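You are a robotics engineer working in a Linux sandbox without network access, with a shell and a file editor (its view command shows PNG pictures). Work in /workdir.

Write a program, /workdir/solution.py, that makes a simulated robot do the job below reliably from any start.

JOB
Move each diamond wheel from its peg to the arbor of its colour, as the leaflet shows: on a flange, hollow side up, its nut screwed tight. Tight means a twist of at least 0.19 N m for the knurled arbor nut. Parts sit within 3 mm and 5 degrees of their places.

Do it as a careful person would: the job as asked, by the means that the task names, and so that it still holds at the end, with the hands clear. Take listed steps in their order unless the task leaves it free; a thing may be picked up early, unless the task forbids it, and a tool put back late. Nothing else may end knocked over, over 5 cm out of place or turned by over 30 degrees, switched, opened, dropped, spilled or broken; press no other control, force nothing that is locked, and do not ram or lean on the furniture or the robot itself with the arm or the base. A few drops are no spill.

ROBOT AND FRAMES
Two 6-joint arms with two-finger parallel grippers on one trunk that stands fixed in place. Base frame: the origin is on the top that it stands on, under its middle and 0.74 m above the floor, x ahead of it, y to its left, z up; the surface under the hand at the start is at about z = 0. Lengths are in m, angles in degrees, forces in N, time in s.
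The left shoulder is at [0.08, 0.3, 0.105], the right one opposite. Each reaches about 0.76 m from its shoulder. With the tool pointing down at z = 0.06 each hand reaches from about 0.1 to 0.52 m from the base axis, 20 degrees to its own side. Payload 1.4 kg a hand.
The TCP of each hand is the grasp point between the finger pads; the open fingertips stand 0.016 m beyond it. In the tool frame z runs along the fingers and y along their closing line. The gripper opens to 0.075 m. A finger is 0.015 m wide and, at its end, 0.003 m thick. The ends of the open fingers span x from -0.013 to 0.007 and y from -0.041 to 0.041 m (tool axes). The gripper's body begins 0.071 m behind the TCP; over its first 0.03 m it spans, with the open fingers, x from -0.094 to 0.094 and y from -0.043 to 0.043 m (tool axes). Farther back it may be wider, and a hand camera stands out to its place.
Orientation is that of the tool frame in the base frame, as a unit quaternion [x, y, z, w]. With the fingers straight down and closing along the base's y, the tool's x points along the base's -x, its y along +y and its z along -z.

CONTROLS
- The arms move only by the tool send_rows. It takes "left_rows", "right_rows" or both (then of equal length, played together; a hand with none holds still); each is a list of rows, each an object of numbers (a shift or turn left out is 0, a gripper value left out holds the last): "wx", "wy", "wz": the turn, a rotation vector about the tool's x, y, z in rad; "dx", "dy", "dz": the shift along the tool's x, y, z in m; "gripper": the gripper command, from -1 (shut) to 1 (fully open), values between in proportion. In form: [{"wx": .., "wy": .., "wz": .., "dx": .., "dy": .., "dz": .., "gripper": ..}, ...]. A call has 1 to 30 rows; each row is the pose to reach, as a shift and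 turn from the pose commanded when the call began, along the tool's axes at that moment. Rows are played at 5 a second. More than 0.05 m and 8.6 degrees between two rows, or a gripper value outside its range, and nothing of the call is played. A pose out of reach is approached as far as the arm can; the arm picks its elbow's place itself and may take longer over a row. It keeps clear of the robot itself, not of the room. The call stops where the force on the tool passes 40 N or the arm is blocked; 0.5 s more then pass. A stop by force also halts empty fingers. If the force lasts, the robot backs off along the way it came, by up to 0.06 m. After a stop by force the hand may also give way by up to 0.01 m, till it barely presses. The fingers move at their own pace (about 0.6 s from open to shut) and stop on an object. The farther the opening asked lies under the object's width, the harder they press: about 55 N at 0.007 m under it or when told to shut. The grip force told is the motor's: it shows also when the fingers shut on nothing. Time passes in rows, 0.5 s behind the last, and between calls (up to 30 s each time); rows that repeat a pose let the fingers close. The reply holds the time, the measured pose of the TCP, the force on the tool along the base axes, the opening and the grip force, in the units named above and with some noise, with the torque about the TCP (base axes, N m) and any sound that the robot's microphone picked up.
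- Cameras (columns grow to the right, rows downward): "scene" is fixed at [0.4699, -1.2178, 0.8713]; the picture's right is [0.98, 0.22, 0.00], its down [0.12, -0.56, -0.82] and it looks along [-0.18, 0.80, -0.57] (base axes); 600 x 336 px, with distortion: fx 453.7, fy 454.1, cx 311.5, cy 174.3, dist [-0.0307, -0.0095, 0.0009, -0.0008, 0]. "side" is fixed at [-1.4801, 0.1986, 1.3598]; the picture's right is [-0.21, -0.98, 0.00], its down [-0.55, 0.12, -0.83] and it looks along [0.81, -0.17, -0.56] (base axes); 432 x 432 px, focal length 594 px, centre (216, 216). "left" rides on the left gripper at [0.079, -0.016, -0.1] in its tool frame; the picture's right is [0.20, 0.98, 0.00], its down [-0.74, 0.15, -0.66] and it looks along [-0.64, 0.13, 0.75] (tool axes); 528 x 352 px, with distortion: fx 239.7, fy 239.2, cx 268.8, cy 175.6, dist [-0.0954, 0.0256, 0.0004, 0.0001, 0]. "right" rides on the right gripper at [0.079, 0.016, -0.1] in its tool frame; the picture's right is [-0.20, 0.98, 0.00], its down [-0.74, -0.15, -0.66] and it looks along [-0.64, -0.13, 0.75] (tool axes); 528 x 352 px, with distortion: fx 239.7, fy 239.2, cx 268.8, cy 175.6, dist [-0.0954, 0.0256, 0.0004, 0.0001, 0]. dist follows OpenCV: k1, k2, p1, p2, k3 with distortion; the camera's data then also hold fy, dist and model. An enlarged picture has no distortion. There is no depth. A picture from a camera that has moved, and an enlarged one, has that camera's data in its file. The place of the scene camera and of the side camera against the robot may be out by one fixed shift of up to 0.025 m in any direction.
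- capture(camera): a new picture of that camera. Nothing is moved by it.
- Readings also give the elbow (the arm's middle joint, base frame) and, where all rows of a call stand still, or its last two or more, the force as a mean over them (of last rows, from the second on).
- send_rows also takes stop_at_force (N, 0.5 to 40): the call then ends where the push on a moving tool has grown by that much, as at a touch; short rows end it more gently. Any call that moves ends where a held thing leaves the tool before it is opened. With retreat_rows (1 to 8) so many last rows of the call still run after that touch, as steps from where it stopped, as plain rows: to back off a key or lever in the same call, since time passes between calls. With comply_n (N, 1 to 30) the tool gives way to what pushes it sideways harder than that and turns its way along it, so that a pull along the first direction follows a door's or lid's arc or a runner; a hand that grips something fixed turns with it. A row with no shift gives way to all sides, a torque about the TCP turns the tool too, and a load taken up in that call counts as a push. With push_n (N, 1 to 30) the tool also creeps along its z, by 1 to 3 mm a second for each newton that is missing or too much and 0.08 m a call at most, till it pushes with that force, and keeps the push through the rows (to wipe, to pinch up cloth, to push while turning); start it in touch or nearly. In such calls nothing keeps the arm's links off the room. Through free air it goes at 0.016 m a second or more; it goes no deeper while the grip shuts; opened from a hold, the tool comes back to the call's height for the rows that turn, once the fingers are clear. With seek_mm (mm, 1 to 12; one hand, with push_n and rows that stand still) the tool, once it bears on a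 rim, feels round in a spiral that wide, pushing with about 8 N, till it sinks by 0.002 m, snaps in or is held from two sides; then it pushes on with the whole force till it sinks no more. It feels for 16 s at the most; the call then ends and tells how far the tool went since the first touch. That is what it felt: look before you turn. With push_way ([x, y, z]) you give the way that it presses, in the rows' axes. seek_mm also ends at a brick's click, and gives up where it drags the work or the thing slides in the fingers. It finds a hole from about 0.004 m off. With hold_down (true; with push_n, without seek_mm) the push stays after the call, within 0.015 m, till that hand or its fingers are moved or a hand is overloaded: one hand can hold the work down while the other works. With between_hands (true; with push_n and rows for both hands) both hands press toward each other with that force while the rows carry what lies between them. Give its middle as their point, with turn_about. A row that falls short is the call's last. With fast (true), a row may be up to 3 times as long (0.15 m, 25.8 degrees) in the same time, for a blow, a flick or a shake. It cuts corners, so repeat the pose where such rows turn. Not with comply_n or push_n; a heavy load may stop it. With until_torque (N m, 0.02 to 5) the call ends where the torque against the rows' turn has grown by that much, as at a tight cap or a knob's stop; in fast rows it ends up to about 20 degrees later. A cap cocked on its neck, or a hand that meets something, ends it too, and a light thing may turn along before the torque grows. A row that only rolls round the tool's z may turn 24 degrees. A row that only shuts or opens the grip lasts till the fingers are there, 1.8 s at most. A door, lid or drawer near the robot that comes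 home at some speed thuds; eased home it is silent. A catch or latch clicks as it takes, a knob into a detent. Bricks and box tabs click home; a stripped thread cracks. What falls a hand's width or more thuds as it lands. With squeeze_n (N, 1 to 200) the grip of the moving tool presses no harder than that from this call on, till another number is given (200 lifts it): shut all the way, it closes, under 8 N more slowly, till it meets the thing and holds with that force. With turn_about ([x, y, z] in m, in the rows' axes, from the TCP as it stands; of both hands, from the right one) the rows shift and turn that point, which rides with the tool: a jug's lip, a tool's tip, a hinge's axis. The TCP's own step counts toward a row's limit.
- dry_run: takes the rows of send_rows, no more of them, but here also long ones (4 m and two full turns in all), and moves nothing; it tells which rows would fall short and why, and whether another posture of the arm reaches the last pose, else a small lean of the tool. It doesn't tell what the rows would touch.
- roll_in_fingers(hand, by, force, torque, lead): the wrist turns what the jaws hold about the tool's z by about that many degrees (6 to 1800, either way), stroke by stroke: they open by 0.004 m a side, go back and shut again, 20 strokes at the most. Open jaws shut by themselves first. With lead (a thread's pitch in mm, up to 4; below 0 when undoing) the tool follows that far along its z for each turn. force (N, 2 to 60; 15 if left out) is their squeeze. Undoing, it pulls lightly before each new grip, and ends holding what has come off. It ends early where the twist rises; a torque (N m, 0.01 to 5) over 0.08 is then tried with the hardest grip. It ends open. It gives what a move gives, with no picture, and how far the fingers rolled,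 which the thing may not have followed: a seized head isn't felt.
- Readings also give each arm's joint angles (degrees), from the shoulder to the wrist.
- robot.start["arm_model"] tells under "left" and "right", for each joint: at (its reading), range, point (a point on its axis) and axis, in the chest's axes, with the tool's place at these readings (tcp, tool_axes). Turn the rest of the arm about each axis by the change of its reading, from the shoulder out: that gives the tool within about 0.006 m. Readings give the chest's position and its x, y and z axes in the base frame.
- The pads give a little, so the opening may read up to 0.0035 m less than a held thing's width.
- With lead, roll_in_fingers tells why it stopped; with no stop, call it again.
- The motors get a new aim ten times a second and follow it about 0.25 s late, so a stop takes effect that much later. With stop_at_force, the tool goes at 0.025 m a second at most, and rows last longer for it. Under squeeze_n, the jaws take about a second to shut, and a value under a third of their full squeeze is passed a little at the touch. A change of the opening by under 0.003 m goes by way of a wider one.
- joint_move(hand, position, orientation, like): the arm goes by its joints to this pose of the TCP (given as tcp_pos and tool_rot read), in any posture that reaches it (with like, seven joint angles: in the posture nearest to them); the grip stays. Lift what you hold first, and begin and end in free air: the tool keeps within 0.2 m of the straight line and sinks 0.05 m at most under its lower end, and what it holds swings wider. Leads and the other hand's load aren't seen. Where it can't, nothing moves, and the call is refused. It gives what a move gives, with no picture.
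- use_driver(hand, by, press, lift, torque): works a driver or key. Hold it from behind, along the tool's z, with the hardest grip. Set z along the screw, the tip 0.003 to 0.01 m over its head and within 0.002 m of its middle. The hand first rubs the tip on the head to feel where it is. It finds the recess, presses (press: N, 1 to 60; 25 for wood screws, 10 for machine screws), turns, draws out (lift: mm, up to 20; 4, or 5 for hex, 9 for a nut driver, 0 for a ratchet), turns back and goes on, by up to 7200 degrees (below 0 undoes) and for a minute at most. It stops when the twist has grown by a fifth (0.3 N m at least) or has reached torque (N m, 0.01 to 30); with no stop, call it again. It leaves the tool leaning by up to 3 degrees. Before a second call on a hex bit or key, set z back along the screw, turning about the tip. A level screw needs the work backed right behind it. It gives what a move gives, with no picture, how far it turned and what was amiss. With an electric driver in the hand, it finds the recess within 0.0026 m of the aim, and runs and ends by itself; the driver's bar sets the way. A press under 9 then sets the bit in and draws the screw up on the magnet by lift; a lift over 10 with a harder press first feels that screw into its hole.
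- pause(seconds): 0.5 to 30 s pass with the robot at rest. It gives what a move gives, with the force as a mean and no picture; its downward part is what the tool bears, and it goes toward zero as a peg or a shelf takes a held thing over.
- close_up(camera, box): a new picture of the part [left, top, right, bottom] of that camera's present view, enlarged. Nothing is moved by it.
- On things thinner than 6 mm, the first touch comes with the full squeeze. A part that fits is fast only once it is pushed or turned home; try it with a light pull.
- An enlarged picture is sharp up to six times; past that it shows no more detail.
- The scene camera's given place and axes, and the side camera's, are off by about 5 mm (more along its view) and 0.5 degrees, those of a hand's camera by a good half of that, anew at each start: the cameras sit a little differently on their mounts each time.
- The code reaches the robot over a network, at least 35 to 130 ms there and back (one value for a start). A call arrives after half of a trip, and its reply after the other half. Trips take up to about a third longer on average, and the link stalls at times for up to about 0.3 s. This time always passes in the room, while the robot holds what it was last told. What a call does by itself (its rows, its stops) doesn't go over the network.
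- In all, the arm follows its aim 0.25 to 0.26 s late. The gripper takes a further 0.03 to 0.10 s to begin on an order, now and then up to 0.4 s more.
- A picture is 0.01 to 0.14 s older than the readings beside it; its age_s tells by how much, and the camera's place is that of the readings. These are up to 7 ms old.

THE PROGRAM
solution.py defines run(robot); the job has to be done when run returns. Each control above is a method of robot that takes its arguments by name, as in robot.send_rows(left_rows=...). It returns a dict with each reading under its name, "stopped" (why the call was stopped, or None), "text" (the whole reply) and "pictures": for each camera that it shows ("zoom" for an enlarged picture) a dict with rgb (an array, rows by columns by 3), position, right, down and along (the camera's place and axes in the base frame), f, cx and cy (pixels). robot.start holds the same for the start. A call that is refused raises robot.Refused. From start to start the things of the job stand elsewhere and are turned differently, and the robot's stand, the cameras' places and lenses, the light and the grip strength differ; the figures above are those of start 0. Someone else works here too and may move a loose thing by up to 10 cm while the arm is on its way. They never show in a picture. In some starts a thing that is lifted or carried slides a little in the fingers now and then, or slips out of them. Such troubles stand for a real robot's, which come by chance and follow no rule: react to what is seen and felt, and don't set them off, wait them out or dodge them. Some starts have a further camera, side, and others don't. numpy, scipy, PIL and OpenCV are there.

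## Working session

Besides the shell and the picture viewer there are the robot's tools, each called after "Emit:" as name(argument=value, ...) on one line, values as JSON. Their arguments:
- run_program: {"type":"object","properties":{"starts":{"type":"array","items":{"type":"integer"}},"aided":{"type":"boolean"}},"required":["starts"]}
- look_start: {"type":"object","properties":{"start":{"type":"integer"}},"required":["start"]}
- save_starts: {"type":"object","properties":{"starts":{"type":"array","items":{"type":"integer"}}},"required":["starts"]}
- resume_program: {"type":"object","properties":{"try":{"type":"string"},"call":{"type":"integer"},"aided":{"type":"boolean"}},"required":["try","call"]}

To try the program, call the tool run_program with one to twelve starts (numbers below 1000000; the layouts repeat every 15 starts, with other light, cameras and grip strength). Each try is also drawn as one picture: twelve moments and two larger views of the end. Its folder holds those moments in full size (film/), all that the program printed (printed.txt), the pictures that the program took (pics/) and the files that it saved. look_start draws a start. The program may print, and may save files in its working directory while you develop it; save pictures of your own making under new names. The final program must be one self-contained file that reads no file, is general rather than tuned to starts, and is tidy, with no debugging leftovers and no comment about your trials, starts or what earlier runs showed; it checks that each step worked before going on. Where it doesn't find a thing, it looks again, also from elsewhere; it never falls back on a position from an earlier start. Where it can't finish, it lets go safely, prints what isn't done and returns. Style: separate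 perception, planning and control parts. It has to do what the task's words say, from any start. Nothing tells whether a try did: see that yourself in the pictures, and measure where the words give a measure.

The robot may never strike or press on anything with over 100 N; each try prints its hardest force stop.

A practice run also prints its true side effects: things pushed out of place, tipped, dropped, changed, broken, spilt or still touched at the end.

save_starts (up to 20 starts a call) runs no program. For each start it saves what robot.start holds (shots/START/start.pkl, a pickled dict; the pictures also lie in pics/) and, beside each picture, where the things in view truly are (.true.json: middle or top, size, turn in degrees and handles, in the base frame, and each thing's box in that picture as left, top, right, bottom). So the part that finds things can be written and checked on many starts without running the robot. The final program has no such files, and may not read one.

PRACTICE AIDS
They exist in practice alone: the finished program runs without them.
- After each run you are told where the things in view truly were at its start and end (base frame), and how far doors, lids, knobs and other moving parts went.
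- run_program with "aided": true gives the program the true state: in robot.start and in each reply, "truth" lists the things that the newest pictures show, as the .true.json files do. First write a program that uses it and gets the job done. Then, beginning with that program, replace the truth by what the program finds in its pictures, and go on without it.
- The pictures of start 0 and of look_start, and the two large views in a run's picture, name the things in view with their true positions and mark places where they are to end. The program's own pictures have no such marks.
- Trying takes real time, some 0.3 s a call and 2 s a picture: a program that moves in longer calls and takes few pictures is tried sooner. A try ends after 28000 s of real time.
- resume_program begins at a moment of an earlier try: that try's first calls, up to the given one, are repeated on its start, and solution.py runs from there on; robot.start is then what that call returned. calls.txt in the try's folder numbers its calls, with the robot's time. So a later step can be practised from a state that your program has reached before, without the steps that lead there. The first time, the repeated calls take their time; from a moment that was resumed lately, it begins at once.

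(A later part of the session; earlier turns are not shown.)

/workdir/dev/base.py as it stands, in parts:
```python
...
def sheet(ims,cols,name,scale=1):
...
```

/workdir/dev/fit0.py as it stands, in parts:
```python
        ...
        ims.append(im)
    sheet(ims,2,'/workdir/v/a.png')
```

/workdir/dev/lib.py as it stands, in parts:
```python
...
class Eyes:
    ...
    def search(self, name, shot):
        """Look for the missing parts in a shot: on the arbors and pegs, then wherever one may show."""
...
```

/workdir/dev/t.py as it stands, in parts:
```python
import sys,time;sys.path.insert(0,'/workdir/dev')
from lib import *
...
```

```bash
cd /workdir/runs/012_start0; grep -v "  mv\|jaws\|route" log.txt | sed -n 1,120p | cut -c1-200
```

```text
   14 #5 t0  look r True [-2.11  1.41  0.22] [10.8  8.3  2.5] 0.5s
   15 #6 t0  ident nut [290. -74.  22.] 0.69 (array([275.7, -73.7,   0. ]), np.float64(0.0)) true-seen [ 0.1 -0.5 -0. ] tilt 0 yaw -40.0 0.1s
   16 #7 t0  ident nut [280. 134.  22.] 0.73 (array([267.4, 129.2,   0. ]), np.float64(0.0)) true-seen [-0.8 -0.5 -0. ] tilt 0 yaw 117.0 0.0s
   17 #8 t0  ident nut [236. -70.  22.] 0.34 (array([257.2, -72.1,  -0. ]), np.float64(0.0)) true-seen [18.6 -2.1  0. ] tilt 0 yaw -40.0 0.3s
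   18 #9 t0  ident nut [230. 116.  22.] 0.27 (array([257.7, 125.8,   0. ]), np.float64(0.0)) true-seen [ 8.9  3.  -0. ] tilt 0 yaw 117.0 0.2s
   19 #10 t0  ident flange [244. -68.   7.] 0.38 (array([216.8, -61.3,   7.8]), np.float64(25.0)) true-seen [-340.5  -56.5   -7.2] tilt 0 yaw 21.0 0.2s
   20 #11 t0  ident flange [30. 76.  7.] 0.16 (array([30. , 94.3,  0. ]), np.float64(0.0)) true-seen [-150.9 -213.    -0. ] tilt 0 yaw 21.0 0.3s
   21 #12 t0  ident flange [ 98. 196.   7.] 0.23 (array([116.3, 206.5,  -0. ]), np.float64(0.0)) true-seen [-237.2 -325.2    0. ] tilt 0 yaw 21.0 0.3s
   21 #12 t0 SEARCH missing ['nut', 'flange', 'flange', 'flange'] 1.8s
   22 #14 t0  fingers True [-0.01  0.14  0.07  1.25 -1.63 -0.42] [-1.1 -0.6  1. ]
   27 #16 t0  look r True [ 1.42  0.04 -0.32] [ 2.2 -0.4  1.1] 0.5s
   28 #17 t0  ident nut [-98. 110.  22.] 0.25 (array([-74.9, 104.1,   8. ]), np.float64(0.0)) true-seen [  96.8 -239.8   -8. ] tilt 0 yaw 4.0 0.3s
   29 #18 t0  ident nut [ 22. 104.  22.] 0.29 (array([ 28.4, 115.3,   0. ]), np.float64(0.0)) true-seen [238.1  13.5  -0. ] tilt 0 yaw 117.0 0.3s
   30 #19 t0  ident nut [136. 102.  22.] 0.32 (array([148.3, 117.4,   0. ]), np.float64(0.0)) true-seen [118.3  11.3  -0. ] tilt 0 yaw 117.0 0.3s
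   31 #20 t0  ident flange [184. 110.   7.] 0.26 (array([174.1,  96.4,   8. ]), np.float64(0.0)) true-seen [-295.  -215.2   -8. ] tilt 0 yaw 21.0 0.3s
   32 #21 t0  ident flange [182. 220.   7.] 0.79 (array([178.1, 184.6,   9.8]), np.float64(24.71)) true-seen [-299.  -306.2   -9.2] tilt 0 yaw 21.0 0.2s
   33 #22 t0  ident flange [-42. 108.   7.] 0.37 (array([-34.4,  63.5,  17.2]), np.float64(29.99)) true-seen [ -87.2 -185.7  -16.3] tilt 0 yaw 21.0 0.3s
   33 #22 t0 SEARCH missing ['nut', 'flange', 'flange'] 1.8s
   34 #24 t0  fingers True [-0.02  0.6  -0.03  1.11 -2.64 -0.64] [-1.  -0.5  1.1]
   39 #26 t0  look r True [ 0.06  0.38 -0.18] [0.5 1.1 1.5] 0.2s
   40 #27 t0  ident nut [  94. -350.   22.] 0.16 (array([  96.6, -356.7,    0. ]), np.float64(0.0)) true-seen [-74.7 221.   -0. ] tilt 0 yaw 4.0 0.2s
   41 #28 t0  ident nut [  12. -116.   22.] 0.7 (array([  20.7, -136. ,   -0. ]), np.float64(0.0)) true-seen [1.2 0.3 0. ] tilt 0 yaw 4.0 0.0s
   42 #29 t0  ident flange [40. 84.  7.] 0.18 (array([40.5, 82.8, -0. ]), np.float64(0.0)) true-seen [-161.4 -201.6    0. ] tilt 0 yaw 21.0 0.3s
   42 #30 t0  ident flange [ 100. -300.    7.] 0.74 (array([ 104.5, -299.9,    9.6]), np.float64(28.13)) true-seen [-225.4  184.4   -8.7] tilt 0 yaw 21.0 0.2s
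   42 #30 t0 SEARCH missing ['flange'] 1.0s
   44 #32 t0  fingers True [-0.02  0.51  0.11  1.1  -2.68 -0.62] [-0.7 -0.2  0.7]
   49 #34 t0  look r True [-0.04 -0.16  0.42] [-1.2  0.4 -1.1] 0.2s
   50 #35 t0  ident flange [-80.  82.   7.] 0.14 (array([-63.7,  92.1,  -0. ]), np.float64(0.0)) true-seen [-178.2 -125.3    0. ] tilt 0 yaw 101.0 0.2s
   51 #36 t0  ident flange [44. 80.  7.] 0.17 (array([46. , 93.7,  0. ]), np.float64(0.0)) true-seen [-167.  -212.4   -0. ] tilt 0 yaw 21.0 0.2s
   52 #37 t0  ident flange [ 58. 168.   7.] 0.18 (array([ 61. , 150.9,   8. ]), np.float64(0.0)) true-seen [-182.  -269.7   -8. ] tilt 0 yaw 21.0 0.2s
   53 #38 t0  ident flange [84. 34.  7.] 0.32 (array([73.3, 19.3, 12. ]), np.float64(0.0)) true-seen [-194.2 -138.1  -12. ] tilt 0 yaw 21.0 0.3s
   53 #38 t0 SEARCH missing ['flange'] 1.2s
   57 #40 t0  look r True [ 0.15  0.52 -0.23] [-3.9 -1.   0.4] 0.2s
   58 #41 t0  ident flange [178. 112.   7.] 0.2 (array([171. ,  98.6,   8. ]), np.float64(0.0)) true-seen [-291.9 -217.4   -8. ] tilt 0 yaw 21.0 0.3s
   59 #42 t0  ident flange [186. -44.   7.] 0.31 (array([171.5, -51.3,  12. ]), np.float64(0.0)) true-seen [-292.4  -67.4  -12. ] tilt 0 yaw 21.0 0.2s
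   61 #43 t0  ident flange [48. 66.  7.] 0.19 (array([66.5, 76.2,  0. ]), np.float64(0.0)) true-seen [-187.4 -195.    -0. ] tilt 0 yaw 21.0 0.3s
   61 #43 t0 SEARCH missing ['flange'] 1.0s
   66 #45 t0  look r True [-0.17  0.2   0.28] [ 1.  -2.3  0.9] 0.2s
   67 #46 t0  ident flange [-244.  -34.    7.] 0.78 (array([-243.2,  -33.5,   -0. ]), np.float64(0.0)) true-seen [1.4 0.3 0. ] tilt 0 yaw 101.0 0.0s
   67 #46 t0 SEARCH missing [] 0.2s
   67 #46 t0 STEP flange
   68 #46 t0 PLAN flange [ 104.5 -299.9    9.6] -> blue arbor ('right', np.float64(0.42), np.float64(5.0), np.float64(75.0), array([-84.,   4., 123.,  66., -14.,  50.]), array([130.,   0.,  28.])) 0.5
   68 #46 t0 == take
   74 #49 t0  look r False [0. 0. 0.] [0. 0. 0.] 0.3s
   74 #49 t0 MEASURE flange False 0.12 [ 104.5 -299.9    9.6] moved [0. 0. 0.] lean 28.13 seat None true-seen [-225.4  184.4   -8.7] tilt 0 yaw 21.0
   74 #49 t0 STEP flange
   79 #51 t0  look r False [0. 0. 0.] [0. 0. 0.] 0.2s
   80 #52 t0  ident flange [190. -34.   7.] 0.23 (array([181. , -29.6,  12. ]), np.float64(0.0)) true-seen [-301.9  -89.2  -12. ] tilt 0 yaw 21.0 0.3s
   81 #53 t0  ident flange [ 128. -350.    7.] 0.24 (array([ 144.7, -338.6,    0. ]), np.float64(0.0)) true-seen [-265.7  219.9   -0. ] tilt 0 yaw 21.0 0.2s
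   82 #54 t0  ident flange [ 314. -350.    7.] 0.33 (array([ 335.3, -348.1,    0. ]), np.float64(0.0)) true-seen [-456.2  229.3   -0. ] tilt 0 yaw 21.0 0.2s
   83 #55 t0  ident flange [ 180. -350.    7.] 0.19 (array([ 169.2, -339. ,    0. ]), np.float64(0.0)) true-seen [-290.1  220.2   -0. ] tilt 0 yaw 21.0 0.2s
   83 #55 t0 SEARCH missing ['flange'] 1.1s
   88 #57 t0  look r False [0. 0. 0.] [0. 0. 0.] 0.2s
   89 #58 t0  ident flange [ 164. -324.    7.] 0.15 (array([ 154.7, -339.4,   -0. ]), np.float64(0.0)) true-seen [-275.6  220.6    0. ] tilt 0 yaw 21.0 0.3s
   90 #59 t0  ident flange [ -44. -318.    7.] 0.21 (array([ -33.5, -324.6,    0. ]), np.float64(0.0)) true-seen [-87.5 205.9  -0. ] tilt 0 yaw 21.0 0.3s
   90 #59 t0 SEARCH missing ['flange'] 0.7s
   96 #62 t0  look r True [0.31 0.01 0.02] [-1.  -0.3 -1.3] 0.2s
   97 #63 t0  ident flange [-118. -120.    7.] 0.74 (array([-119.3, -120.3,   -0. ]), np.float64(0.0)) true-seen [-1.6  1.5  0. ] tilt 0 yaw 21.0 0.0s
   97 #63 t0 SEARCH missing [] 0.2s
   97 #63 t0 PLAN flange [-119.3 -120.3   -0. ] -> blue arbor ('right', np.float64(0.01), np.float64(0.0), np.float64(75.0), array([ 50., -19., 137.,  60.,   2.,  20.]), array([130.,   0.,  28.])) 0.4
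   97 #63 t0 == take
  103 #66 t0  look r True [-0.22 -0.03  0.04] [ 1.1  0.5 -1.3] 0.2s
  103 #66 t0 MEASURE flange True 0.8 [-120.2 -118.4   -1.3] moved [-0.9  1.9 -1.3] lean 0.17 seat None true-seen [-0.7 -0.4  1.3] tilt 0 yaw 21.0
  105 #67 t85  trim True [1.5 1.3 0.1]
  108 #69 t90  trim True [-0.3  1.6  0.7]
  112 #71 t94 == put
  118 #74 t0  look r True [-0.31  0.08 -0.24] [ 0.6  0.9 -0.4] 0.2s
  118 #74 t0 LOAD flange True 0.79 [133.7   2.1  80.3] slip [-0.59 -1.01 -0.01] [-0.8 -0.2  0.1] lean 1.47 true-seen [-0.  -0.4 -0.3] tilt 1 yaw -1.0
  118 #74 t0 == thread_on
  121 #77 t0  look r True [-0.22 -0.03 -0.09] [-0.2  1.3  0.1] 0.2s
  121 #77 t0 LOAD flange True 0.72 [129.8   0.3  74.9] slip [0.38 1.27 0.  ] [ 0.3  0.1 -0.5] lean 1.12 true-seen [ 0.2 -1.1 -0.9] tilt 1 yaw -1.0
  123 #78 t103  trim True [-0.4 -0.1  0.5]
  126 #79 t105 == lower
  134 #84 t0  look r True [-0.06  0.1  -0.25] [ 1.   0.1 -0. ] 0.2s
  134 #84 t0 MEASURE flange True 0.83 [129.7  -0.4  28.2] moved [-0.3 -0.4  0.2] lean 0.05 seat blue arbor true-seen [-0.3 -0.9 -0.2] tilt 0 yaw -1.0
  134 #84 t0 STEP flange
  135 #84 t0 PLAN flange [-243.2  -33.5   -0. ] -> red arbor ('right', np.float64(0.01), np.float64(0.0), np.float64(75.0), array([ 82.,  10., 110.,  58.,   2., -15.]), array([ 0.,  0., 28.])) 0.4s
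  135 #84 t0 == take
  141 #87 t0  look r True [-0.16  0.45  0.17] [ 0.2 -0.2 -0.1] 0.2s
  141 #87 t0 MEASURE flange True 0.81 [-243.1  -32.8    0.1] moved [0.1 0.7 0.1] lean 0.11 seat None true-seen [ 1.2 -0.4 -0.1] tilt 0 yaw 101.0
  143 #88 t120  trim True [ 0.7 -0.7 -0.7]
  147 #90 t124  trim True [ 0.9 -0.4 -0.6]
  151 #92 t129 == put
  159 #95 t0  look r True [-0.03 -0.1  -0.04] [ 0.3  0.4 -0.6] 0.2s
  159 #95 t0 LOAD flange True 0.7 [ 1.5  0.9 79.7] slip [-0.27 -1.74 -0.01] [-0.7 -0.  -0. ] lean 2.06 true-seen [ 0.7 -0.6  0.3] tilt 1 yaw 26.0
  159 #95 t0 == thread_on
  163 #98 t0  look r True [ 0.03 -0.08  0.04] [-0.2  0.8 -0.6] 0.2s
  163 #98 t0 LOAD flange True 0.79 [-0.3  0.4 72.4] slip [-0.43  1.09 -0.01] [ 0.4  0.  -0.5] lean 1.08 true-seen [-0.5 -0.5 -0.4] tilt 1 yaw 26.0
  163 #98 t0  trim True [-0.4  0.   1.4]
  167 #99 t139 == lower
  175 #104 t0  look r True [0.02 0.04 0.  ] [ 0.5  0.6 -0.2] 0.3s
  175 #104 t0 MEASURE flange True 0.83 [-0.  -0.4 28. ] moved [-0.  -0.4 -0. ] lean 0.02 seat red arbor true-seen [ 0.  -0.3  0. ] tilt 0 yaw 26.0
  175 #104 t0 STEP flange
  176 #104 t0 PLAN flange [178.1 184.6   9.8] -> green arbor ('right', np.float64(2.45), np.float64(40.0), np.float64(75.0), array([17., 54., 41., 65., 11., -6.]), array([ 160., -140.,    0.])) 0.6s
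  176 #104 t0 == take
  180 #107 t0  look r True [-0.19  0.1  -0.02] [ 0.4  0.  -0.7] 0.2s
  180 #107 t0 MEASURE flange False 0.41 [178.1 184.6   9.8] moved [0. 0. 0.] lean 24.71 seat None true-seen [ -48.7 -188.9   18.8] tilt 0 yaw -1.0
  180 #107 t0 STEP flange
  186 #109 t0  look r True [ 0.1  -0.01 -0.08] [ 0.1 -1.2  0.7] 0.2s
  187 #110 t0  ident flange [186. 112.   7.] 0.27 (array([188.9,  97.5,   8. ]), np.float64(0.0)) true-seen [-59.5 -98.8  20. ] tilt 0 yaw -1.0 0.2s
  188 #111 t0  ident flange [190. 152.   7.] 0.26 (array([184.7, 128.3,   8. ]), np.float64(0.0)) true-seen [ -55.3 -129.7   20. ] tilt 0 yaw -1.0 0.2s
  189 #112 t0  ident flange [-44.  66.   7.] 0.27 (array([-50.9,  42.7,  -0. ]), np.float64(0.0)) true-seen [ 50.9 -43.4  28. ] tilt 0 yaw 26.0 0.2s
  189 #112 t0 SEARCH missing ['flange'] 0.9s
  196 #115 t0  look r True [ 0.07  0.17 -0.1 ] [ 1.4 -0.3  0.3] 0.2s
  197 #116 t0  ident flange [ 62. 156.   7.] 0.3 (array([ 63.6, 133.8,   8. ]), np.float64(0.0)) true-seen [ -63.6 -134.4   20. ] tilt 0 yaw 26.0 0.2s
  198 #117 t0  ident flange [ 52. 206.   7.] 0.18 (array([ 52.7, 221.1,   0. ]), np.float64(0.0)) true-seen [ -52.7 -221.8   28. ] tilt 0 yaw 26.0 0.3s
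  199 #118 t0  ident flange [ 50. 130.   7.] 0.28 (array([ 48.1, 128.6,   8. ]), np.float64(0.0)) true-seen [ -48.1 -129.3   20. ] tilt 0 yaw 26.0 0.2s
  199 #118 t0 SEARCH missing ['flange'] 0.9s
  203 #120 t0  look r True [ 0.06 -0.08  0.  ] [ 0.4 -0.1  0.4] 0.2s
  204 #121 t0  ident flange [ 290. -350.    7.] 0.33 (array([ 300. , -367.2,   -0. ]), np.float64(0.0)) true-seen [-170.6  365.8   28. ] tilt 0 yaw -1.0 0.2s
  205 #122 t0  ident flange [ 318. -350.    7.] 0.45 (array([ 293.2, -337.8,    7.8]), np.float64(22.3)) true-seen [-164.3  339.1   20.7] tilt 0 yaw -1.0 0.2s
  205 #122 t0 SEARCH missing ['flange'] 0.6s
  210 #124 t0  look r True [-0.13  0.09 -0.13] [ 0.  -0.   1.1] 0.2s
  211 #125 t0  ident flange [-90. 200.   7.] 0.26 (array([-82. , 210.8,   0. ]), np.float64(0.0)) true-seen [-212.2   60.    -0. ] tilt 0 yaw 123.0 0.2s
  212 #126 t0  ident flange [ 58. 154.   7.] 0.22 (array([ 60.3, 145.4,   8. ]), np.float64(0.0)) true-seen [ -60.3 -146.1   20. ] tilt 0 yaw 26.0 0.2s
  213 #127 t0  ident flange [188. 162.   7.] 0.19 (array([183.9, 166.6,   8. ]), np.float64(0.0)) true-seen [ -54.5 -168.    20. ] tilt 0 yaw -1.0 0.2s
  214 #128 t0  ident flange [-266.  244.    7.] 0.3 (array([-266.1,  252.8,    0. ]), np.float64(0.0)) true-seen [-28.   18.1  -0. ] tilt 0 yaw 123.0 0.2s
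  214 #128 t0 SEARCH missing ['flange'] 1.1s
  218 #130 t0  look r True [-0.04  0.07  0.03] [1.4 0.  0.6] 0.2s
  219 #131 t0  ident flange [ 90. 194.   7.] 0.2 (array([106.5, 205. ,   0. ]), np.float64(0.0)) true-seen [  22.9 -206.3   28. ] tilt 0 yaw -1.0 0.2s
```

View /workdir/runs/012_start0/film.png

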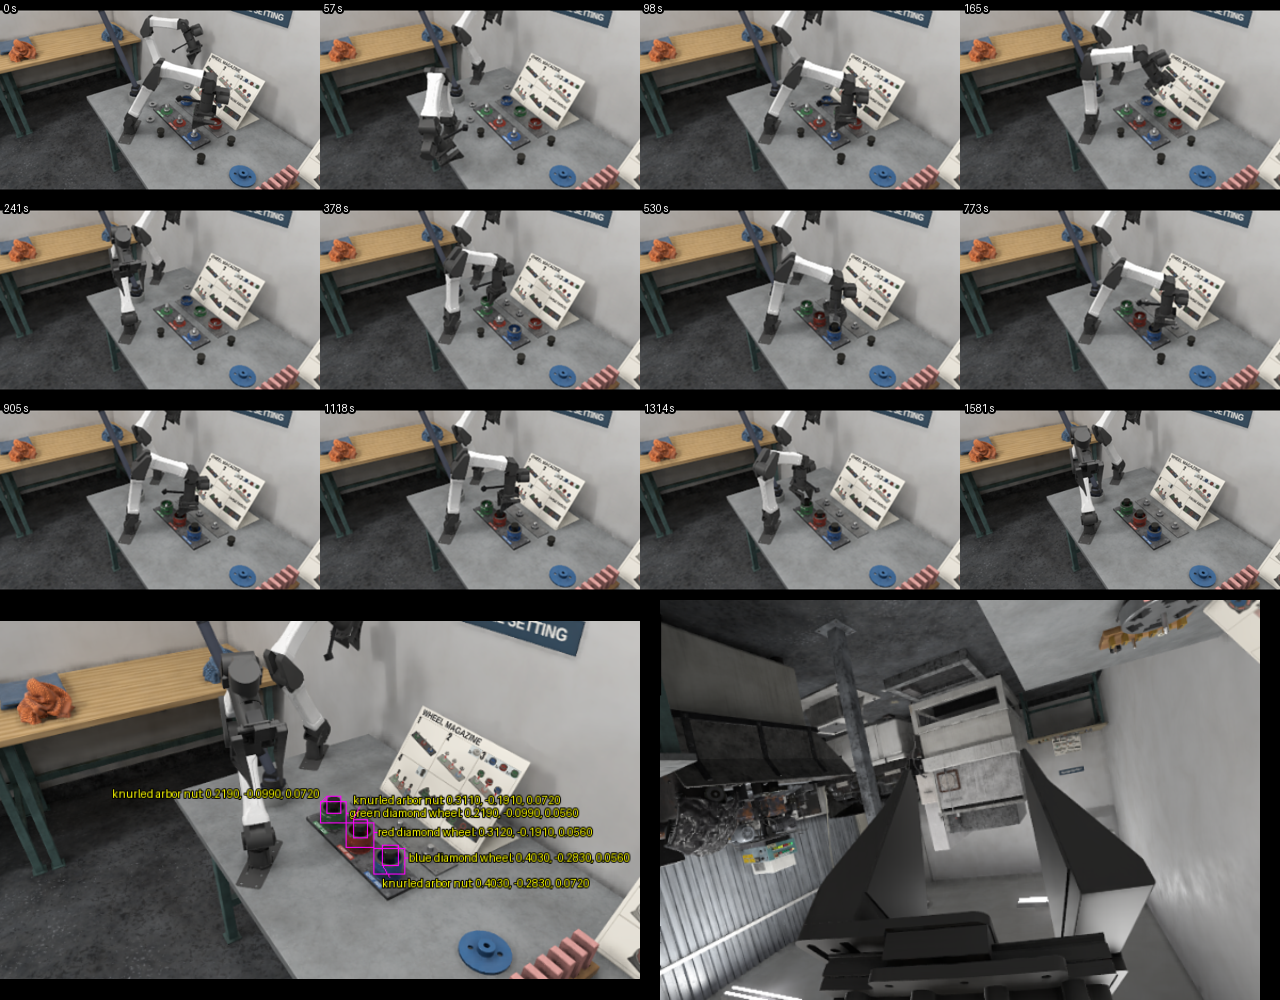

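```bash
cd /workdir/runs/012_start0 && grep -v "  mv\|jaws\|route\|ident\|look\|SEARCH\|STEP" log.txt | sed -n 38,125p | sed 's/np.float64//g' | cut -c1-170
```

```text
  291 #169 t241 == take
  296 #172 t0 MEASURE flange False 0.24 [145.9  42.6  21. ] moved [0. 0. 0.] lean 25.1 seat None true-seen [-19.5 -44.    7.7] tilt 0 yaw -1.0
  341 #198 t0 PLAN flange [-295.   272.1    0. ] -> green arbor ('right', (1.24), (25.0), (75.0), array([67., 61., 29., 63.,  5.,  7.]), array([-130.,    0.,   28.])) 0.2
  341 #198 t0 == take
  348 #201 t0 MEASURE flange True 0.8 [-293.6  272.     0.5] moved [ 1.4 -0.2  0.5] lean 0.04 seat None true-seen [-0.6 -1.1 -0.5] tilt 0 yaw 123.0
  350 #202 t289  trim True [-0.7 -0.4  7.4]
  357 #207 t300  trim True [-0.2  0.7 -1. ]
  362 #209 t304 == put
  368 #212 t0 LOAD flange True 0.88 [-129.2   -4.8   77.2] slip [-0.27 -1.05  0.12] [-0.7 -0.4  0.1] lean 0.12 true-seen [ 0.5 -1.5  0.8] tilt 1 yaw 115.0
  369 #212 t0 == thread_on
  372 #215 t0 LOAD flange True 0.84 [-129.1   -3.4   67.4] slip [ 0.04 -0.41 -0.02] [-0.2 -0.1  0.2] lean 0.64 true-seen [ 0.4 -1.6  0.6] tilt 2 yaw 115.0
  374 #216 t314  trim True [-0.3 -0.5  0.6]
  376 #217 t317 == lower
  383 #222 t0 MEASURE flange True 0.78 [-130.1   -0.2   28. ] moved [-0.1 -0.2  0. ] lean 0.02 seat green arbor true-seen [-0.  -0.5 -0. ] tilt 0 yaw 115.0
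  383 #222 t0 PLAN blue wheel [-130.  145.   24.] -> blue arbor ('right', (0.47), (0.0), (24.0), array([46., 40., 60., 79.,  2.,  1.]), array([130.,   0.,  42.])) 0.7s
  383 #222 t0 == take
  387 #225 t0 MEASURE blue wheel True 0.86 [-130.2  145.1   24.2] moved [-0.2  0.1  0.2] lean 0.13 seat peg true-seen [ 0.1 -0.1 -0.2] tilt 0 yaw -45.0
  387 #225 t0  trim True [-1.2 -1.9  0.4]
  390 #227 t332  trim True [-1.1  0.1  0.9]
  395 #229 t336 == put
  403 #232 t0 LOAD blue wheel True 0.8 [135.4  -1.3  78.3] slip [-0.55  1.68  0.01] [-0.8 -1.  -0.4] lean 1.34 true-seen [ 0.2  0.4 -0.3] tilt 2 yaw -96.0
  403 #232 t0 == thread_on
  407 #235 t0 LOAD blue wheel True 0.8 [131.7  -1.9  69.2] slip [ 0.01  0.16 -0.  ] [ 0.1 -0.  -0.1] lean 1.06 true-seen [ 0.4  0.3 -0.2] tilt 1 yaw -96.0
  412 #237 t348  trim True [-0.1 -0.6 -1.4]
  415 #238 t351 == lower
  422 #243 t0 MEASURE blue wheel True 0.78 [129.6  -0.7  42.3] moved [-0.4 -0.7  0.3] lean 0.06 seat blue arbor true-seen [ 0.5  0.1 -0.3] tilt 0 yaw -96.0
  423 #243 t0 PLAN green wheel [  0. 145.  24.] -> green arbor ('right', (0.47), (0.0), (24.0), array([27., 41., 57., 79.,  2.,  5.]), array([-130.,    0.,   42.])) 0.9s
  423 #243 t0 == take
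  428 #246 t0 MEASURE green wheel True 0.73 [ -0.2 145.5  24.1] moved [-0.2  0.5  0.1] lean 0.11 seat peg true-seen [ 0.2 -0.4 -0.1] tilt 0 yaw -45.0
  428 #246 t0  trim True [ 0.6 -2.   3. ]
  434 #250 t371  trim True [-0.9  0.3 -1. ]
  439 #252 t375 == put
  446 #255 t0 LOAD green wheel True 0.73 [-126.7   -1.3   75. ] slip [-0.86  3.39  0.02] [-1.  -1.1 -1. ] lean 3.88 true-seen [ 0.7 -0.3  0.1] tilt 5 yaw -29.0
  446 #255 t0 == thread_on
  451 #258 t0 LOAD green wheel True 0.75 [-130.9   -1.9   74.9] slip [-0.05  0.11  0.  ] [ 0. -0. -0.] lean 0.3 true-seen [ 0.8 -0.1  0.1] tilt 0 yaw -29.0
  453 #259 t383  trim True [-0.3 -0.3 -1.2]
  457 #260 t386 == lower
  464 #265 t0 MEASURE green wheel True 0.71 [-130.    -0.7   42.1] moved [ 0.  -0.7  0.1] lean 0.14 seat green arbor true-seen [-0.2  0.1 -0.1] tilt 0 yaw -29.0
  465 #265 t0 PLAN red wheel [130. 145.  24.] -> red arbor ('right', (0.57), (0.0), (24.0), array([ 23.,  41.,  58.,  79.,   2., -60.]), array([ 0.,  0., 42.])) 0.5s
  465 #265 t0 == take
  469 #268 t0 MEASURE red wheel True 0.89 [129.4 146.   24.1] moved [-0.6  1.   0.1] lean 0.22 seat peg true-seen [ 0.7 -0.9 -0.1] tilt 0 yaw -45.0
  469 #268 t0  trim True [-0.5  0.3  4.8]
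  472 #270 t401  trim True [-1.1 -0.2  0.3]
  477 #272 t406 == put
  484 #275 t0 LOAD red wheel True 0.82 [ 0.2  4.8 79.6] slip [ 0.84  0.75 -0.01] [-2.2  0.6 -0.1] lean 0.63 true-seen [-0.1  0.1  0.4] tilt 1 yaw -92.0
  484 #275 t0 == thread_on
  488 #278 t0 LOAD red wheel True 0.83 [ 0.7  2.1 74.2] slip [ 0.09  0.1  -0.  ] [ 0.  -0.   0.1] lean 0.47 true-seen [ 0.1 -0.6 -0.2] tilt 0 yaw -92.0
  504 #284 t424  trim True [0.5 0.5 0.8]
  507 #285 t427 == lower
  515 #290 t0 MEASURE red wheel True 0.79 [-0.1  0.3 42.1] moved [-0.1  0.3  0.1] lean 0.03 seat red arbor true-seen [ 0.8 -0.2 -0.1] tilt 0 yaw -92.0
  515 #290 t0 PLAN nut [  20.7 -136.    -0. ] -> blue arbor ('right', (0.37), (0.0), (62.0), array([ -2., -13., 128.,  63.,   3.,  13.]), array([130.,   0.,  55.])) 0.4s
  515 #290 t0 == take
  520 #293 t0 MEASURE nut True 0.77 [  21.3 -136.4    0.8] moved [ 0.6 -0.4  0.8] lean 0.19 seat None true-seen [ 0.5  0.7 -0.8] tilt 0 yaw 4.0
  520 #293 t0  trim True [-0.7 -1.5 -0.2]
  523 #295 t442  trim True [-1.  -0.3  0.1]
  528 #297 t446 == put
  534 #300 t0 LOAD nut True 0.86 [128.5  -0.1  77.9] slip [-0.02 -1.01 -0.  ] [-1.7 -0.3  1.1] lean 1.1 true-seen [-0.3 -1.   0.1] tilt 0 yaw 19.0
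  534 #300 t0 == thread_on
  537 #303 t0 LOAD nut True 0.87 [129.4   0.5  72. ] slip [ 0.07 -0.    0.  ] [-0.1 -0.   0. ] lean 0.04 true-seen [-0.7 -1.2  1. ] tilt 1 yaw 19.0
  541 #305 t456  trim True [ 0.2 -0.3  1.2]
  543 #306 t459 == lower
  548 #310 t0 MEASURE nut True 0.73 [130.   -0.1  55.1] moved [-0.  -0.1  0.1] lean 0.04 seat blue arbor true-seen [ 0.2 -0.5 -0.1] tilt 0 yaw 19.0
  548 #310 t0 == screw
  552 #312 t469  trim True [ 1.  -1.5  2.3]
  572 #318 t489  trim True [ 0.5 -0.7  0.9]
  590 #324 t510  trim True [ 0.3 -1.1  0.2]
  607 #330 t530  trim True [ 0.5 -0.4 -0.8]
  631 #336 t550  trim True [-0.  -0.2  1.4]
  658 #342 t571  trim True [ 0.1 -0.1 -1.2]
  681 #348 t589  trim True [ 0.2 -0.6  1.7]
  686 #351 t594 TWIST 0.7534984938734854
  690 #355 t0 MEASURE nut True 0.66 [128.7  -0.9  54.6] moved [-1.3 -0.8 -0.5] lean 0.33 seat blue arbor true-seen [ 1.5  0.4 -4.6] tilt 0 yaw 19.0
  690 #355 t0 PRINT Setback: the nut did not come down on the wheel.
  690 #355 t0 == screw
  698 #359 t608  trim True [-0.6 -1.2 -1.4]
  713 #364 t625  trim True [ 1.2 -0.2  2. ]
  718 #367 t629 TWIST 0.7178568449395225
  722 #371 t0 MEASURE nut True 0.67 [128.8  -0.8  54.1] moved [ 0.2  0.2 -0.5] lean 0.39 seat blue arbor true-seen [ 1.4  0.2 -4.1] tilt 0 yaw 19.0
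  722 #371 t0 PRINT Setback: the nut did not come down on the wheel.
  722 #371 t0 == screw
  731 #375 t644  trim True [-0.  -1.2  1. ]
  746 #380 t660  trim True [-1.5  0.1  0. ]
  750 #383 t665 TWIST 0.7544646961034911
  753 #387 t0 MEASURE nut True 0.67 [129.   -0.7  53.7] moved [ 0.1  0.1 -0.4] lean 0.43 seat blue arbor true-seen [ 1.2  0.2 -3.7] tilt 0 yaw 19.0
  754 #387 t0 PRINT Setback: the nut did not come down on the wheel.
  754 #387 t0 == screw
  761 #391 t679  trim True [ 0.4 -0.8  0.1]
  774 #396 t696  trim True [ 1.  -0.7  0.4]
```

```bash
cd /workdir/runs/012_start0 && awk '{n=substr($2,2)+0} n>=325 && n<=440' log.txt | grep -v "route\|look" | sed 's/np.float64//g; s/  */ /g' | cut -c1-170
```

```text
 592 #325 t512 jaws 0.0 37.3
 600 #327 t520 mv r [-14.7 0.3 0.4 -0.7 0.3 187.8] err [ 0.1 -0.2 -0.4 0.1 -0.1 -0.6] [-0.2 1.2 2.6] F [-0.6, -0.8, -0.3] tw -0.0 w 37.3
 601 #328 t521 jaws 56.0 56.4
 607 #330 t530 mv r [ 14.7 0.1 -0.1 0.4 -0.3 -187.1] err [-0.1 0.1 0. -0.1 0. -0. ] [ 0.5 -0.3 -0.8] F [-2.4, 0.0, -2.3] tw -0.03 w 56.4
 607 #330 t530 trim True [ 0.5 -0.4 -0.8]
 609 #331 t532 jaws 0.0 37.3
 623 #333 t541 mv r [-14.8 -0. 0.6 -0.7 0.3 187.6] err [ 0.2 -0.2 -0.2 -0. 0.1 -0.5] [-0.2 0.9 1.7] F [0.0, -2.0, -0.4] tw -0.07 w 37.0
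 624 #334 t542 jaws 56.0 56.1
 631 #336 t550 mv r [ 14.6 0.1 -0.3 0.6 -0.4 -187.2] err [-0. -0.1 -0.2 0.3 -0. 0. ] [-0. -0.2 1.4] F [-1.0, 0.1, -2.8] tw -0.01 w 56.1
 631 #336 t550 trim True [-0. -0.2 1.4]
 633 #337 t553 jaws 0.0 37.0
 650 #339 t561 mv r [-14.9 0.2 0.8 -1. 0.3 187.5] err [ 0.1 -0.4 -0.4 0.2 0.3 -0.3] [0.5 0.4 3.5] F [0.4, 0.6, 2.4] tw 0.03 w 37.0
 651 #340 t562 jaws 56.0 56.1
 658 #342 t571 mv r [ 14.8 0.2 0. 0.3 -0.5 -187.3] err [ 0. 0.2 0. -0.1 0.1 0.1] [ 0.1 0. -1.2] F [1.5, 0.3, -0.9] tw 0.01 w 56.1
 658 #342 t571 trim True [ 0.1 -0.1 -1.2]
 661 #343 t573 jaws 0.0 37.0
 674 #345 t581 mv r [-14.9 -0.1 0.6 -0.7 0.2 187.6] err [ 0.5 -0.1 -0.2 -0.4 0.5 -2.4] [-0.8 1.7 0.8] F [1.2, 0.0, -0.1] tw -0.4 w 37.6
 675 #346 t582 jaws 56.0 56.4
 679 #347 t588 mv r [ 7.4 11. -15.2 4.8 -0.6 -96.9] err [-0.1 -0.2 -0.9 0.8 0.1 0.1] [0.8 0.2 4.8] F [1.8, 0.5, 0.5] tw -0.02 w 56.4
 681 #348 t589 mv r [0. 0.9 0. 0. 0. 0. ] err [-0. -0.2 -0.1 0.2 -0. 0. ] [-0.4 -0.5 1.8] F [-4.3, 0.0, -2.7] tw 0.01 w 56.4
 681 #348 t589 trim True [ 0.2 -0.6 1.7]
 682 #349 t591 jaws 0.0 37.0
 686 #351 t594 TWIST 0.7534984938734854
 686 #352 t595 jaws 56.0 55.8
 688 #353 t597 mv r [ 0. 0.2 -7.6 7.4 -0. 0. ] err [ 0.1 0.3 -0.6 0.5 -0. -0. ] [-0.4 0.4 1. ] F [1.9, 0.9, 0.3] tw -0.01 w 55.8
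 690 #355 t0 MEASURE nut True 0.66 [128.7 -0.9 54.6] moved [-1.3 -0.8 -0.5] lean 0.33 seat blue arbor true-seen [ 1.5 0.4 -4.6] tilt 0 yaw 19.0
 690 #355 t0 PRINT Setback: the nut did not come down on the wheel.
 690 #355 t0 STEP
 690 #355 t0 STEP nut
 690 #355 t0 == screw
 692 #356 t600 mv r [-0.6 -1.4 1.7 -1.3 0.2 1.8] err [ 0. 0.2 -0.1 0. -0.1 0. ] [-0.1 0.4 -1.1] F [5.1, 0.2, 1.4] tw 0.01 w 55.8
 693 #357 t602 mv r [-0. -0.4 7.6 -7.4 0.1 -0. ] err [-0. -0.2 -0.3 0.2 -0.1 0.1] [0.2 0.4 2.3] F [0.6, 0.2, 1.4] tw 0.02 w 55.8
 694 #358 t603 jaws 56.0 55.8
 698 #359 t608 mv r [ 7.8 -10.2 14. -3.1 -0.1 -97.3] err [-0.1 0.1 0.2 0.1 -0. -0. ] [-0.4 -1. -1.4] F [0.6, 0.0, -1.0] tw 0.01 w 55.8
 698 #359 t608 trim True [-0.6 -1.2 -1.4]
 701 #360 t611 jaws 0.0 37.6
 709 #362 t619 mv r [-14.8 0. 0.4 -0.6 0.3 187.7] err [ 0.6 -0.1 0.1 -0.5 0.4 -2.1] [-2.1 1.7 -0.3] F [-3.5, -1.0, -0.2] tw -0.39 w 37.6
 710 #363 t620 jaws 56.0 55.4
 713 #364 t625 mv r [ 7.3 11. -15.3 4.8 -0.5 -96.5] err [-0.2 0.3 -0.9 0.8 0.1 0. ] [ 1.3 -0.1 2. ] F [1.1, 0.3, -0.6] tw 0.01 w 55.4
 713 #364 t625 trim True [ 1.2 -0.2 2. ]
 715 #365 t626 jaws 0.0 36.6
 718 #367 t629 TWIST 0.7178568449395225
 719 #368 t630 jaws 56.0 55.8
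 721 #369 t633 mv r [-0. 0.3 -7.7 7.4 0. -0. ] err [ 0. -0.1 -0.1 0. -0.1 -0.1] [-0.1 0.3 0.6] F [-3.2, 0.1, -2.4] tw 0.03 w 55.8
 722 #371 t0 MEASURE nut True 0.67 [128.8 -0.8 54.1] moved [ 0.2 0.2 -0.5] lean 0.39 seat blue arbor true-seen [ 1.4 0.2 -4.1] tilt 0 yaw 19.0
 722 #371 t0 PRINT Setback: the nut did not come down on the wheel.
 722 #371 t0 STEP
 722 #371 t0 STEP nut
 722 #371 t0 == screw
 724 #372 t635 mv r [-0.5 -1.1 2.2 -1.5 0.5 2.1] err [ 0.1 0.6 -0.2 -0. -0. 0.2] [ 0.3 1.1 -2.7] F [0.4, 1.1, 1.1] tw 0.04 w 55.8
 726 #373 t638 mv r [-0.1 -0.8 7.7 -7.3 0. -0.1] err [ 0.1 -0.2 0.2 0. -0. -0. ] [-1. -0.3 0.4] F [3.0, 0.8, 0.5] tw 0.04 w 55.8
 726 #374 t639 jaws 56.0 55.8
 731 #375 t644 mv r [ 7.6 -10.2 13.5 -2.9 -0.2 -97.2] err [-0.1 -0.5 0.4 -0.1 0. -0.1] [-0.2 -1.3 0.9] F [0.5, 0.9, 0.7] tw 0.01 w 55.8
 731 #375 t644 trim True [-0. -1.2 1. ]
 733 #376 t646 jaws 0.0 37.3
 741 #378 t654 mv r [-14.8 0.5 0.4 -0.5 0.2 187.7] err [ 0.5 -0.7 -0.1 -0.5 0.1 -2.9] [-1.7 2.2 4.2] F [0.9, 0.5, 1.9] tw -0.48 w 37.6
 742 #379 t656 jaws 56.0 55.4
 746 #380 t660 mv r [ 7.4 11.5 -15. 4.6 -0.4 -96.6] err [ 0.2 -0.3 0.4 -0.1 0.2 0.4] [-1.6 0.1 0. ] F [-0.7, 0.4, -1.4] tw -0.0 w 55.4
 746 #380 t660 trim True [-1.5 0.1 0. ]
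 747 #381 t662 jaws 0.0 37.0
 750 #383 t665 TWIST 0.7544646961034911
 751 #384 t666 jaws 56.0 55.8
 752 #385 t668 mv r [-0. 0.2 -7.6 7.4 0. -0. ] err [ 0.1 0.2 -0.4 0. 0. -0. ] [0.6 1.4 0.8] F [2.1, 0.0, 0.7] tw 0.04 w 55.8
 753 #387 t0 MEASURE nut True 0.67 [129. -0.7 53.7] moved [ 0.1 0.1 -0.4] lean 0.43 seat blue arbor true-seen [ 1.2 0.2 -3.7] tilt 0 yaw 19.0
 754 #387 t0 PRINT Setback: the nut did not come down on the wheel.
 754 #387 t0 STEP
 754 #387 t0 STEP nut
 754 #387 t0 == screw
 755 #388 t671 mv r [-0.7 -0.6 1.2 -0.8 -0.2 2. ] err [ 0.1 -0.1 0.4 -0.4 0. 0. ] [-0.2 0.2 -1.1] F [-0.1, 0.1, -1.1] tw 0.0 w 55.8
 757 #389 t673 mv r [-0.1 -0. 7.1 -7. -0. -0. ] err [ 0.1 0.1 -0.8 0.6 0.2 0.1] [0.3 0.7 2.8] F [5.7, 0.3, 2.1] tw -0.03 w 55.8
 758 #390 t674 jaws 56.0 55.8
 761 #391 t679 mv r [ 7.7 -10.4 14.4 -3.4 -0.4 -97.3] err [-0.2 -0.1 0.1 0. -0. -0.3] [ 0.4 -0.8 0.1] F [-1.6, 1.1, -1.0] tw -0.03 w 55.8
 761 #391 t679 trim True [ 0.4 -0.8 0.1]
 763 #392 t682 jaws 0.0 37.6
 771 #394 t690 mv r [-14.7 0.2 0.6 -0.8 0.3 188. ] err [ 0.5 -0.2 0. -0.6 0.3 -2.7] [-1.3 1.5 0.9] F [4.5, 0.1, 2.4] tw -0.41 w 37.6
 771 #395 t691 jaws 56.0 55.4
 774 #396 t696 mv r [ 7.5 11.1 -15.3 4.8 -0.4 -96.3] err [-0.2 -0.1 0. -0. 0.1 0. ] [ 0.9 -0.7 0.4] F [-0.2, 0.7, 0.3] tw 0.04 w 55.4
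 774 #396 t696 trim True [ 1. -0.7 0.4]
 776 #397 t698 jaws 0.0 37.0
 779 #399 t700 TWIST 0.694350463083355
 780 #400 t701 jaws 56.0 55.8
 781 #401 t704 mv r [ 0. 0.2 -7.6 7.4 -0. 0. ] err [ 0. 0. -0.2 0. -0.1 -0.1] [-0.1 0.7 0.5] F [-4.0, -0.7, -1.4] tw 0.04 w 55.8
 783 #403 t0 MEASURE nut True 0.69 [129.1 -0.6 53.3] moved [ 0.2 0.1 -0.4] lean 0.43 seat blue arbor true-seen [ 1.1 0.1 -3.3] tilt 0 yaw 19.0
 783 #403 t0 PRINT Setback: the nut did not come down on the wheel.
 783 #403 t0 STEP
 783 #403 t0 STEP nut
 783 #403 t0 == screw
 784 #404 t706 mv r [-1.3 -0.9 1.5 -0.8 0.4 8.6] err [ 0.1 0.2 -0. 0.1 -0.3 -0.2] [-1.1 0.9 -1. ] F [1.5, 0.6, 0.6] tw -0.07 w 55.8
 786 #405 t709 mv r [-0.1 -0.4 7.5 -7.4 0.3 0.2] err [ 0.1 -0.1 0.2 -0.1 0.1 0.1] [-0.6 -0.1 0.1] F [0.7, 0.3, 0.4] tw -0.01 w 55.8
 787 #406 t710 jaws 56.0 55.8
 790 #407 t715 mv r [ 8.5 -10.1 13.4 -2.7 -0.4 -104. ] err [-0.2 -0.2 0. 0.1 0.1 -0.2] [ 0.9 -1. 0.9] F [0.7, 0.6, -0.2] tw 0.01 w 55.8
 790 #407 t715 trim True [ 1. -1. 0.9]
 792 #408 t718 jaws 0.0 37.6
 799 #410 t726 mv r [-14.7 0.2 0.7 -0.8 0.2 187.9] err [ 0.3 0. -0.2 -0.4 0.1 -2.8] [-0.5 1.2 0.9] F [1.2, -1.2, -0.4] tw -0.4 w 37.6
 799 #411 t727 jaws 56.0 56.4
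 803 #412 t732 mv r [ 7.6 11.1 -15.2 4.8 -0.2 -96.7] err [ 0.1 -0.1 -0.2 0. 0.1 0.1] [0.1 0.6 1. ] F [-0.6, 0.9, -0.4] tw 0.03 w 56.4
 803 #412 t732 trim True [0.2 0.7 1. ]
 804 #413 t734 jaws 0.0 37.0
 807 #415 t736 TWIST 0.769816818884544
 808 #416 t737 jaws 56.0 55.8
 809 #417 t740 mv r [-0. 0.2 -7.6 7.4 0. -0. ] err [ 0.1 -0. 0.1 -0.3 0. 0. ] [ 0.3 0.9 -0.5] F [-4.2, -0.7, -2.0] tw 0.01 w 55.8
 811 #419 t0 MEASURE nut True 0.7 [129.3 -0.6 52.9] moved [ 0.1 0. -0.5] lean 0.38 seat blue arbor true-seen [ 1. 0. -2.9] tilt 0 yaw 19.0
 811 #419 t0 PRINT Setback: the nut did not come down on the wheel.
 811 #419 t0 STEP
 811 #419 t0 STEP nut
 811 #419 t0 == screw
 812 #420 t742 mv r [-1.5 -0.7 1.3 -0.5 0. 8.8] err [-0.2 0.3 -0. -0. -0. -0.2] [ 1.2 -0.7 -1.3] F [0.5, 0.8, -0.7] tw 0.01 w 55.8
 814 #421 t745 mv r [ 0.2 -0.4 7.5 -7.3 0. 0.2] err [-0.1 0.1 -0. -0. -0.1 -0.1] [ 0.4 0.2 -0.3] F [-1.0, 0.1, -1.1] tw 0.01 w 55.8
 815 #422 t746 jaws 56.0 55.8
 818 #423 t751 mv r [ 8.8 -10.4 13.6 -2.8 -0.2 -103.7] err [ 0.2 -0.6 0.4 -0.2 0. 0.2] [-1.3 -0.5 1.8] F [-0.8, -0.7, -0.8] tw 0.02 w 55.8
 818 #423 t751 trim True [-1.1 -0.3 1.8]
 820 #424 t754 jaws 0.0 37.6
 827 #426 t762 mv r [-15. 0.7 0.3 -0.5 0.3 187.5] err [ 0.3 -0.1 -0.2 -0.4 0.2 -2.5] [-0.4 1.3 1.5] F [1.5, -0.2, 0.9] tw -0.41 w 37.6
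 828 #427 t763 jaws 56.0 56.4
 832 #428 t768 mv r [ 7.7 10.9 -14.8 4.4 -0.4 -96. ] err [ 0.1 0.2 -0.3 0. 0.1 -0.1] [ 0.6 1.3 -0.1] F [2.2, 0.1, 0.3] tw -0.01 w 56.4
 832 #428 t768 trim True [ 0.7 1.3 -0.1]
 833 #429 t769 jaws 0.0 37.0
 835 #431 t772 TWIST 0.7586059786330303
 836 #432 t773 jaws 56.0 55.8
 838 #433 t776 mv r [-0. 0.2 -7.6 7.4 0. -0. ] err [ 0. -0.3 0.9 -0.7 0. 0. ] [-0.6 -0.2 -2.1] F [-1.0, 0.1, -1.8] tw 0.03 w 55.8
 840 #435 t0 MEASURE nut True 0.73 [129.3 -0.6 52.4] moved [ 0.1 0. -0.4] lean 0.36 seat blue arbor true-seen [ 0.9 0. -2.4] tilt 0 yaw 19.0
 840 #435 t0 STEP nut
 840 #435 t0 PLAN nut [275.7 -73.7 0. ] -> red arbor ('right', (0.32), (0.0), (62.0), array([-18., 44., 56., 78., 3., -3.]), array([ 0., 0., 55.])) 0.4s
 840 #435 t0 == take
 843 #436 t780 mv r [-22.3 18.8 -18.5 -0.4 0.7 -4.7] err [ 0.2 0. -0.5 0.2 0.1 0.2] [0.4 1.4 1.9] F [-1.3, 0.3, -1.5] tw -0.02 w 61.7
 845 #438 t0 MEASURE nut True 0.8 [275.5 -72.7 0.2] moved [-0.2 1. 0.2] lean 0.2 seat None true-seen [ 0.2 -1.5 -0.2] tilt 0 yaw -40.0
 845 #438 t0 trim True [ 1.2 -0.2 1.8]
 847 #439 t783 mv r [ 0. 0.1 7. -6.7 -0.1 -0.2] err [-0.2 0.1 -0.3 0.3 -0.2 -0.4] [ 0.4 -1. 0.7] F [5.4, -1.1, 2.0] tw -0.06 w 61.7
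 848 #440 t785 mv r [0. 0.4 0. 0. 0. 0. ] err [-0.1 -0.4 0. 0.1 -0.1 0. ] [ 0.2 -0.4 2.8] F [-0.1, 0.5, -0.3] tw 0.01 w 61.7
```

```bash
cd /workdir/runs/012_start0 && grep "ident" log.txt | sed 's/np.float64//g; s/  */ /g' | awk -F']' '{split($2,a," "); if (a[1]>0.42) print}' | cut -c1-150; python - <<'EOF'
import sys;sys.path.insert(0,'/workdir/dev')
from base import *
import re,glob
ims=[]
for l in open('log.txt'):
    m=re.search(r'#(\d+) t0  ident \w+ \[.*?\] ([\d.]+)',l)
    if m and float(m.group(2))>.42:
        im=cv2.imread(f'o/{int(m.group(1)):04}_ident.jpg')[...,::-1];im=cv2.resize(im,(396,264));cv2.putText(im,m.group(1)+' '+m.group(2),(5,20),0,.6,(255,0,0),2);ims.append(im)
sheet(ims,4,'/workdir/v/a.png')
ims=[]
for f in sorted(glob.glob('o/*search.jpg'))[:24]:
    im=cv2.resize(cv2.imread(f)[:,:528,::-1],(396,264));cv2.putText(im,f[2:6],(5,20),0,.6,(255,0,0),2);ims.append(im)
sheet(ims,4,'/workdir/v/b.png')
EOF
```

```text
 15 #6 t0 ident nut [290. -74. 22.] 0.69 (array([275.7, -73.7, 0. ]), (0.0)) true-seen [ 0.1 -0.5 -0. ] tilt 0 yaw -40.0 0.1s
 16 #7 t0 ident nut [280. 134. 22.] 0.73 (array([267.4, 129.2, 0. ]), (0.0)) true-seen [-0.8 -0.5 -0. ] tilt 0 yaw 117.0 0.0s
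 32 #21 t0 ident flange [182. 220. 7.] 0.79 (array([178.1, 184.6, 9.8]), (24.71)) true-seen [-299. -306.2 -9.2] tilt 0 yaw 21.0 0.2s
 41 #28 t0 ident nut [ 12. -116. 22.] 0.7 (array([ 20.7, -136. , -0. ]), (0.0)) true-seen [1.2 0.3 0. ] tilt 0 yaw 4.0 0.0s
 42 #30 t0 ident flange [ 100. -300. 7.] 0.74 (array([ 104.5, -299.9, 9.6]), (28.13)) true-seen [-225.4 184.4 -8.7] tilt 0 yaw 21.0 0.2s
 67 #46 t0 ident flange [-244. -34. 7.] 0.78 (array([-243.2, -33.5, -0. ]), (0.0)) true-seen [1.4 0.3 0. ] tilt 0 yaw 101.0 0.0s
 97 #63 t0 ident flange [-118. -120. 7.] 0.74 (array([-119.3, -120.3, -0. ]), (0.0)) true-seen [-1.6 1.5 0. ] tilt 0 yaw 21.0 0.0s
 205 #122 t0 ident flange [ 318. -350. 7.] 0.45 (array([ 293.2, -337.8, 7.8]), (22.3)) true-seen [-164.3 339.1 20.7] tilt 0 yaw -1.0 0.2s
 265 #157 t0 ident flange [172. 42. 7.] 0.79 (array([145.9, 42.6, 21. ]), (25.1)) true-seen [-19.5 -44. 7.7] tilt 0 yaw -1.0 0.2s
 311 #182 t0 ident flange [182. 34. 7.] 0.52 (array([151.9, 26.9, 19.5]), (22.6)) true-seen [-24.8 -26.9 9. ] tilt 0 yaw -1.0 0.2s
 341 #198 t0 ident flange [-294. 272. 7.] 0.7 (array([-295. , 272.1, 0. ]), (0.0)) true-seen [ 0.8 -1.3 -0. ] tilt 0 yaw 123.0 0.0s
```

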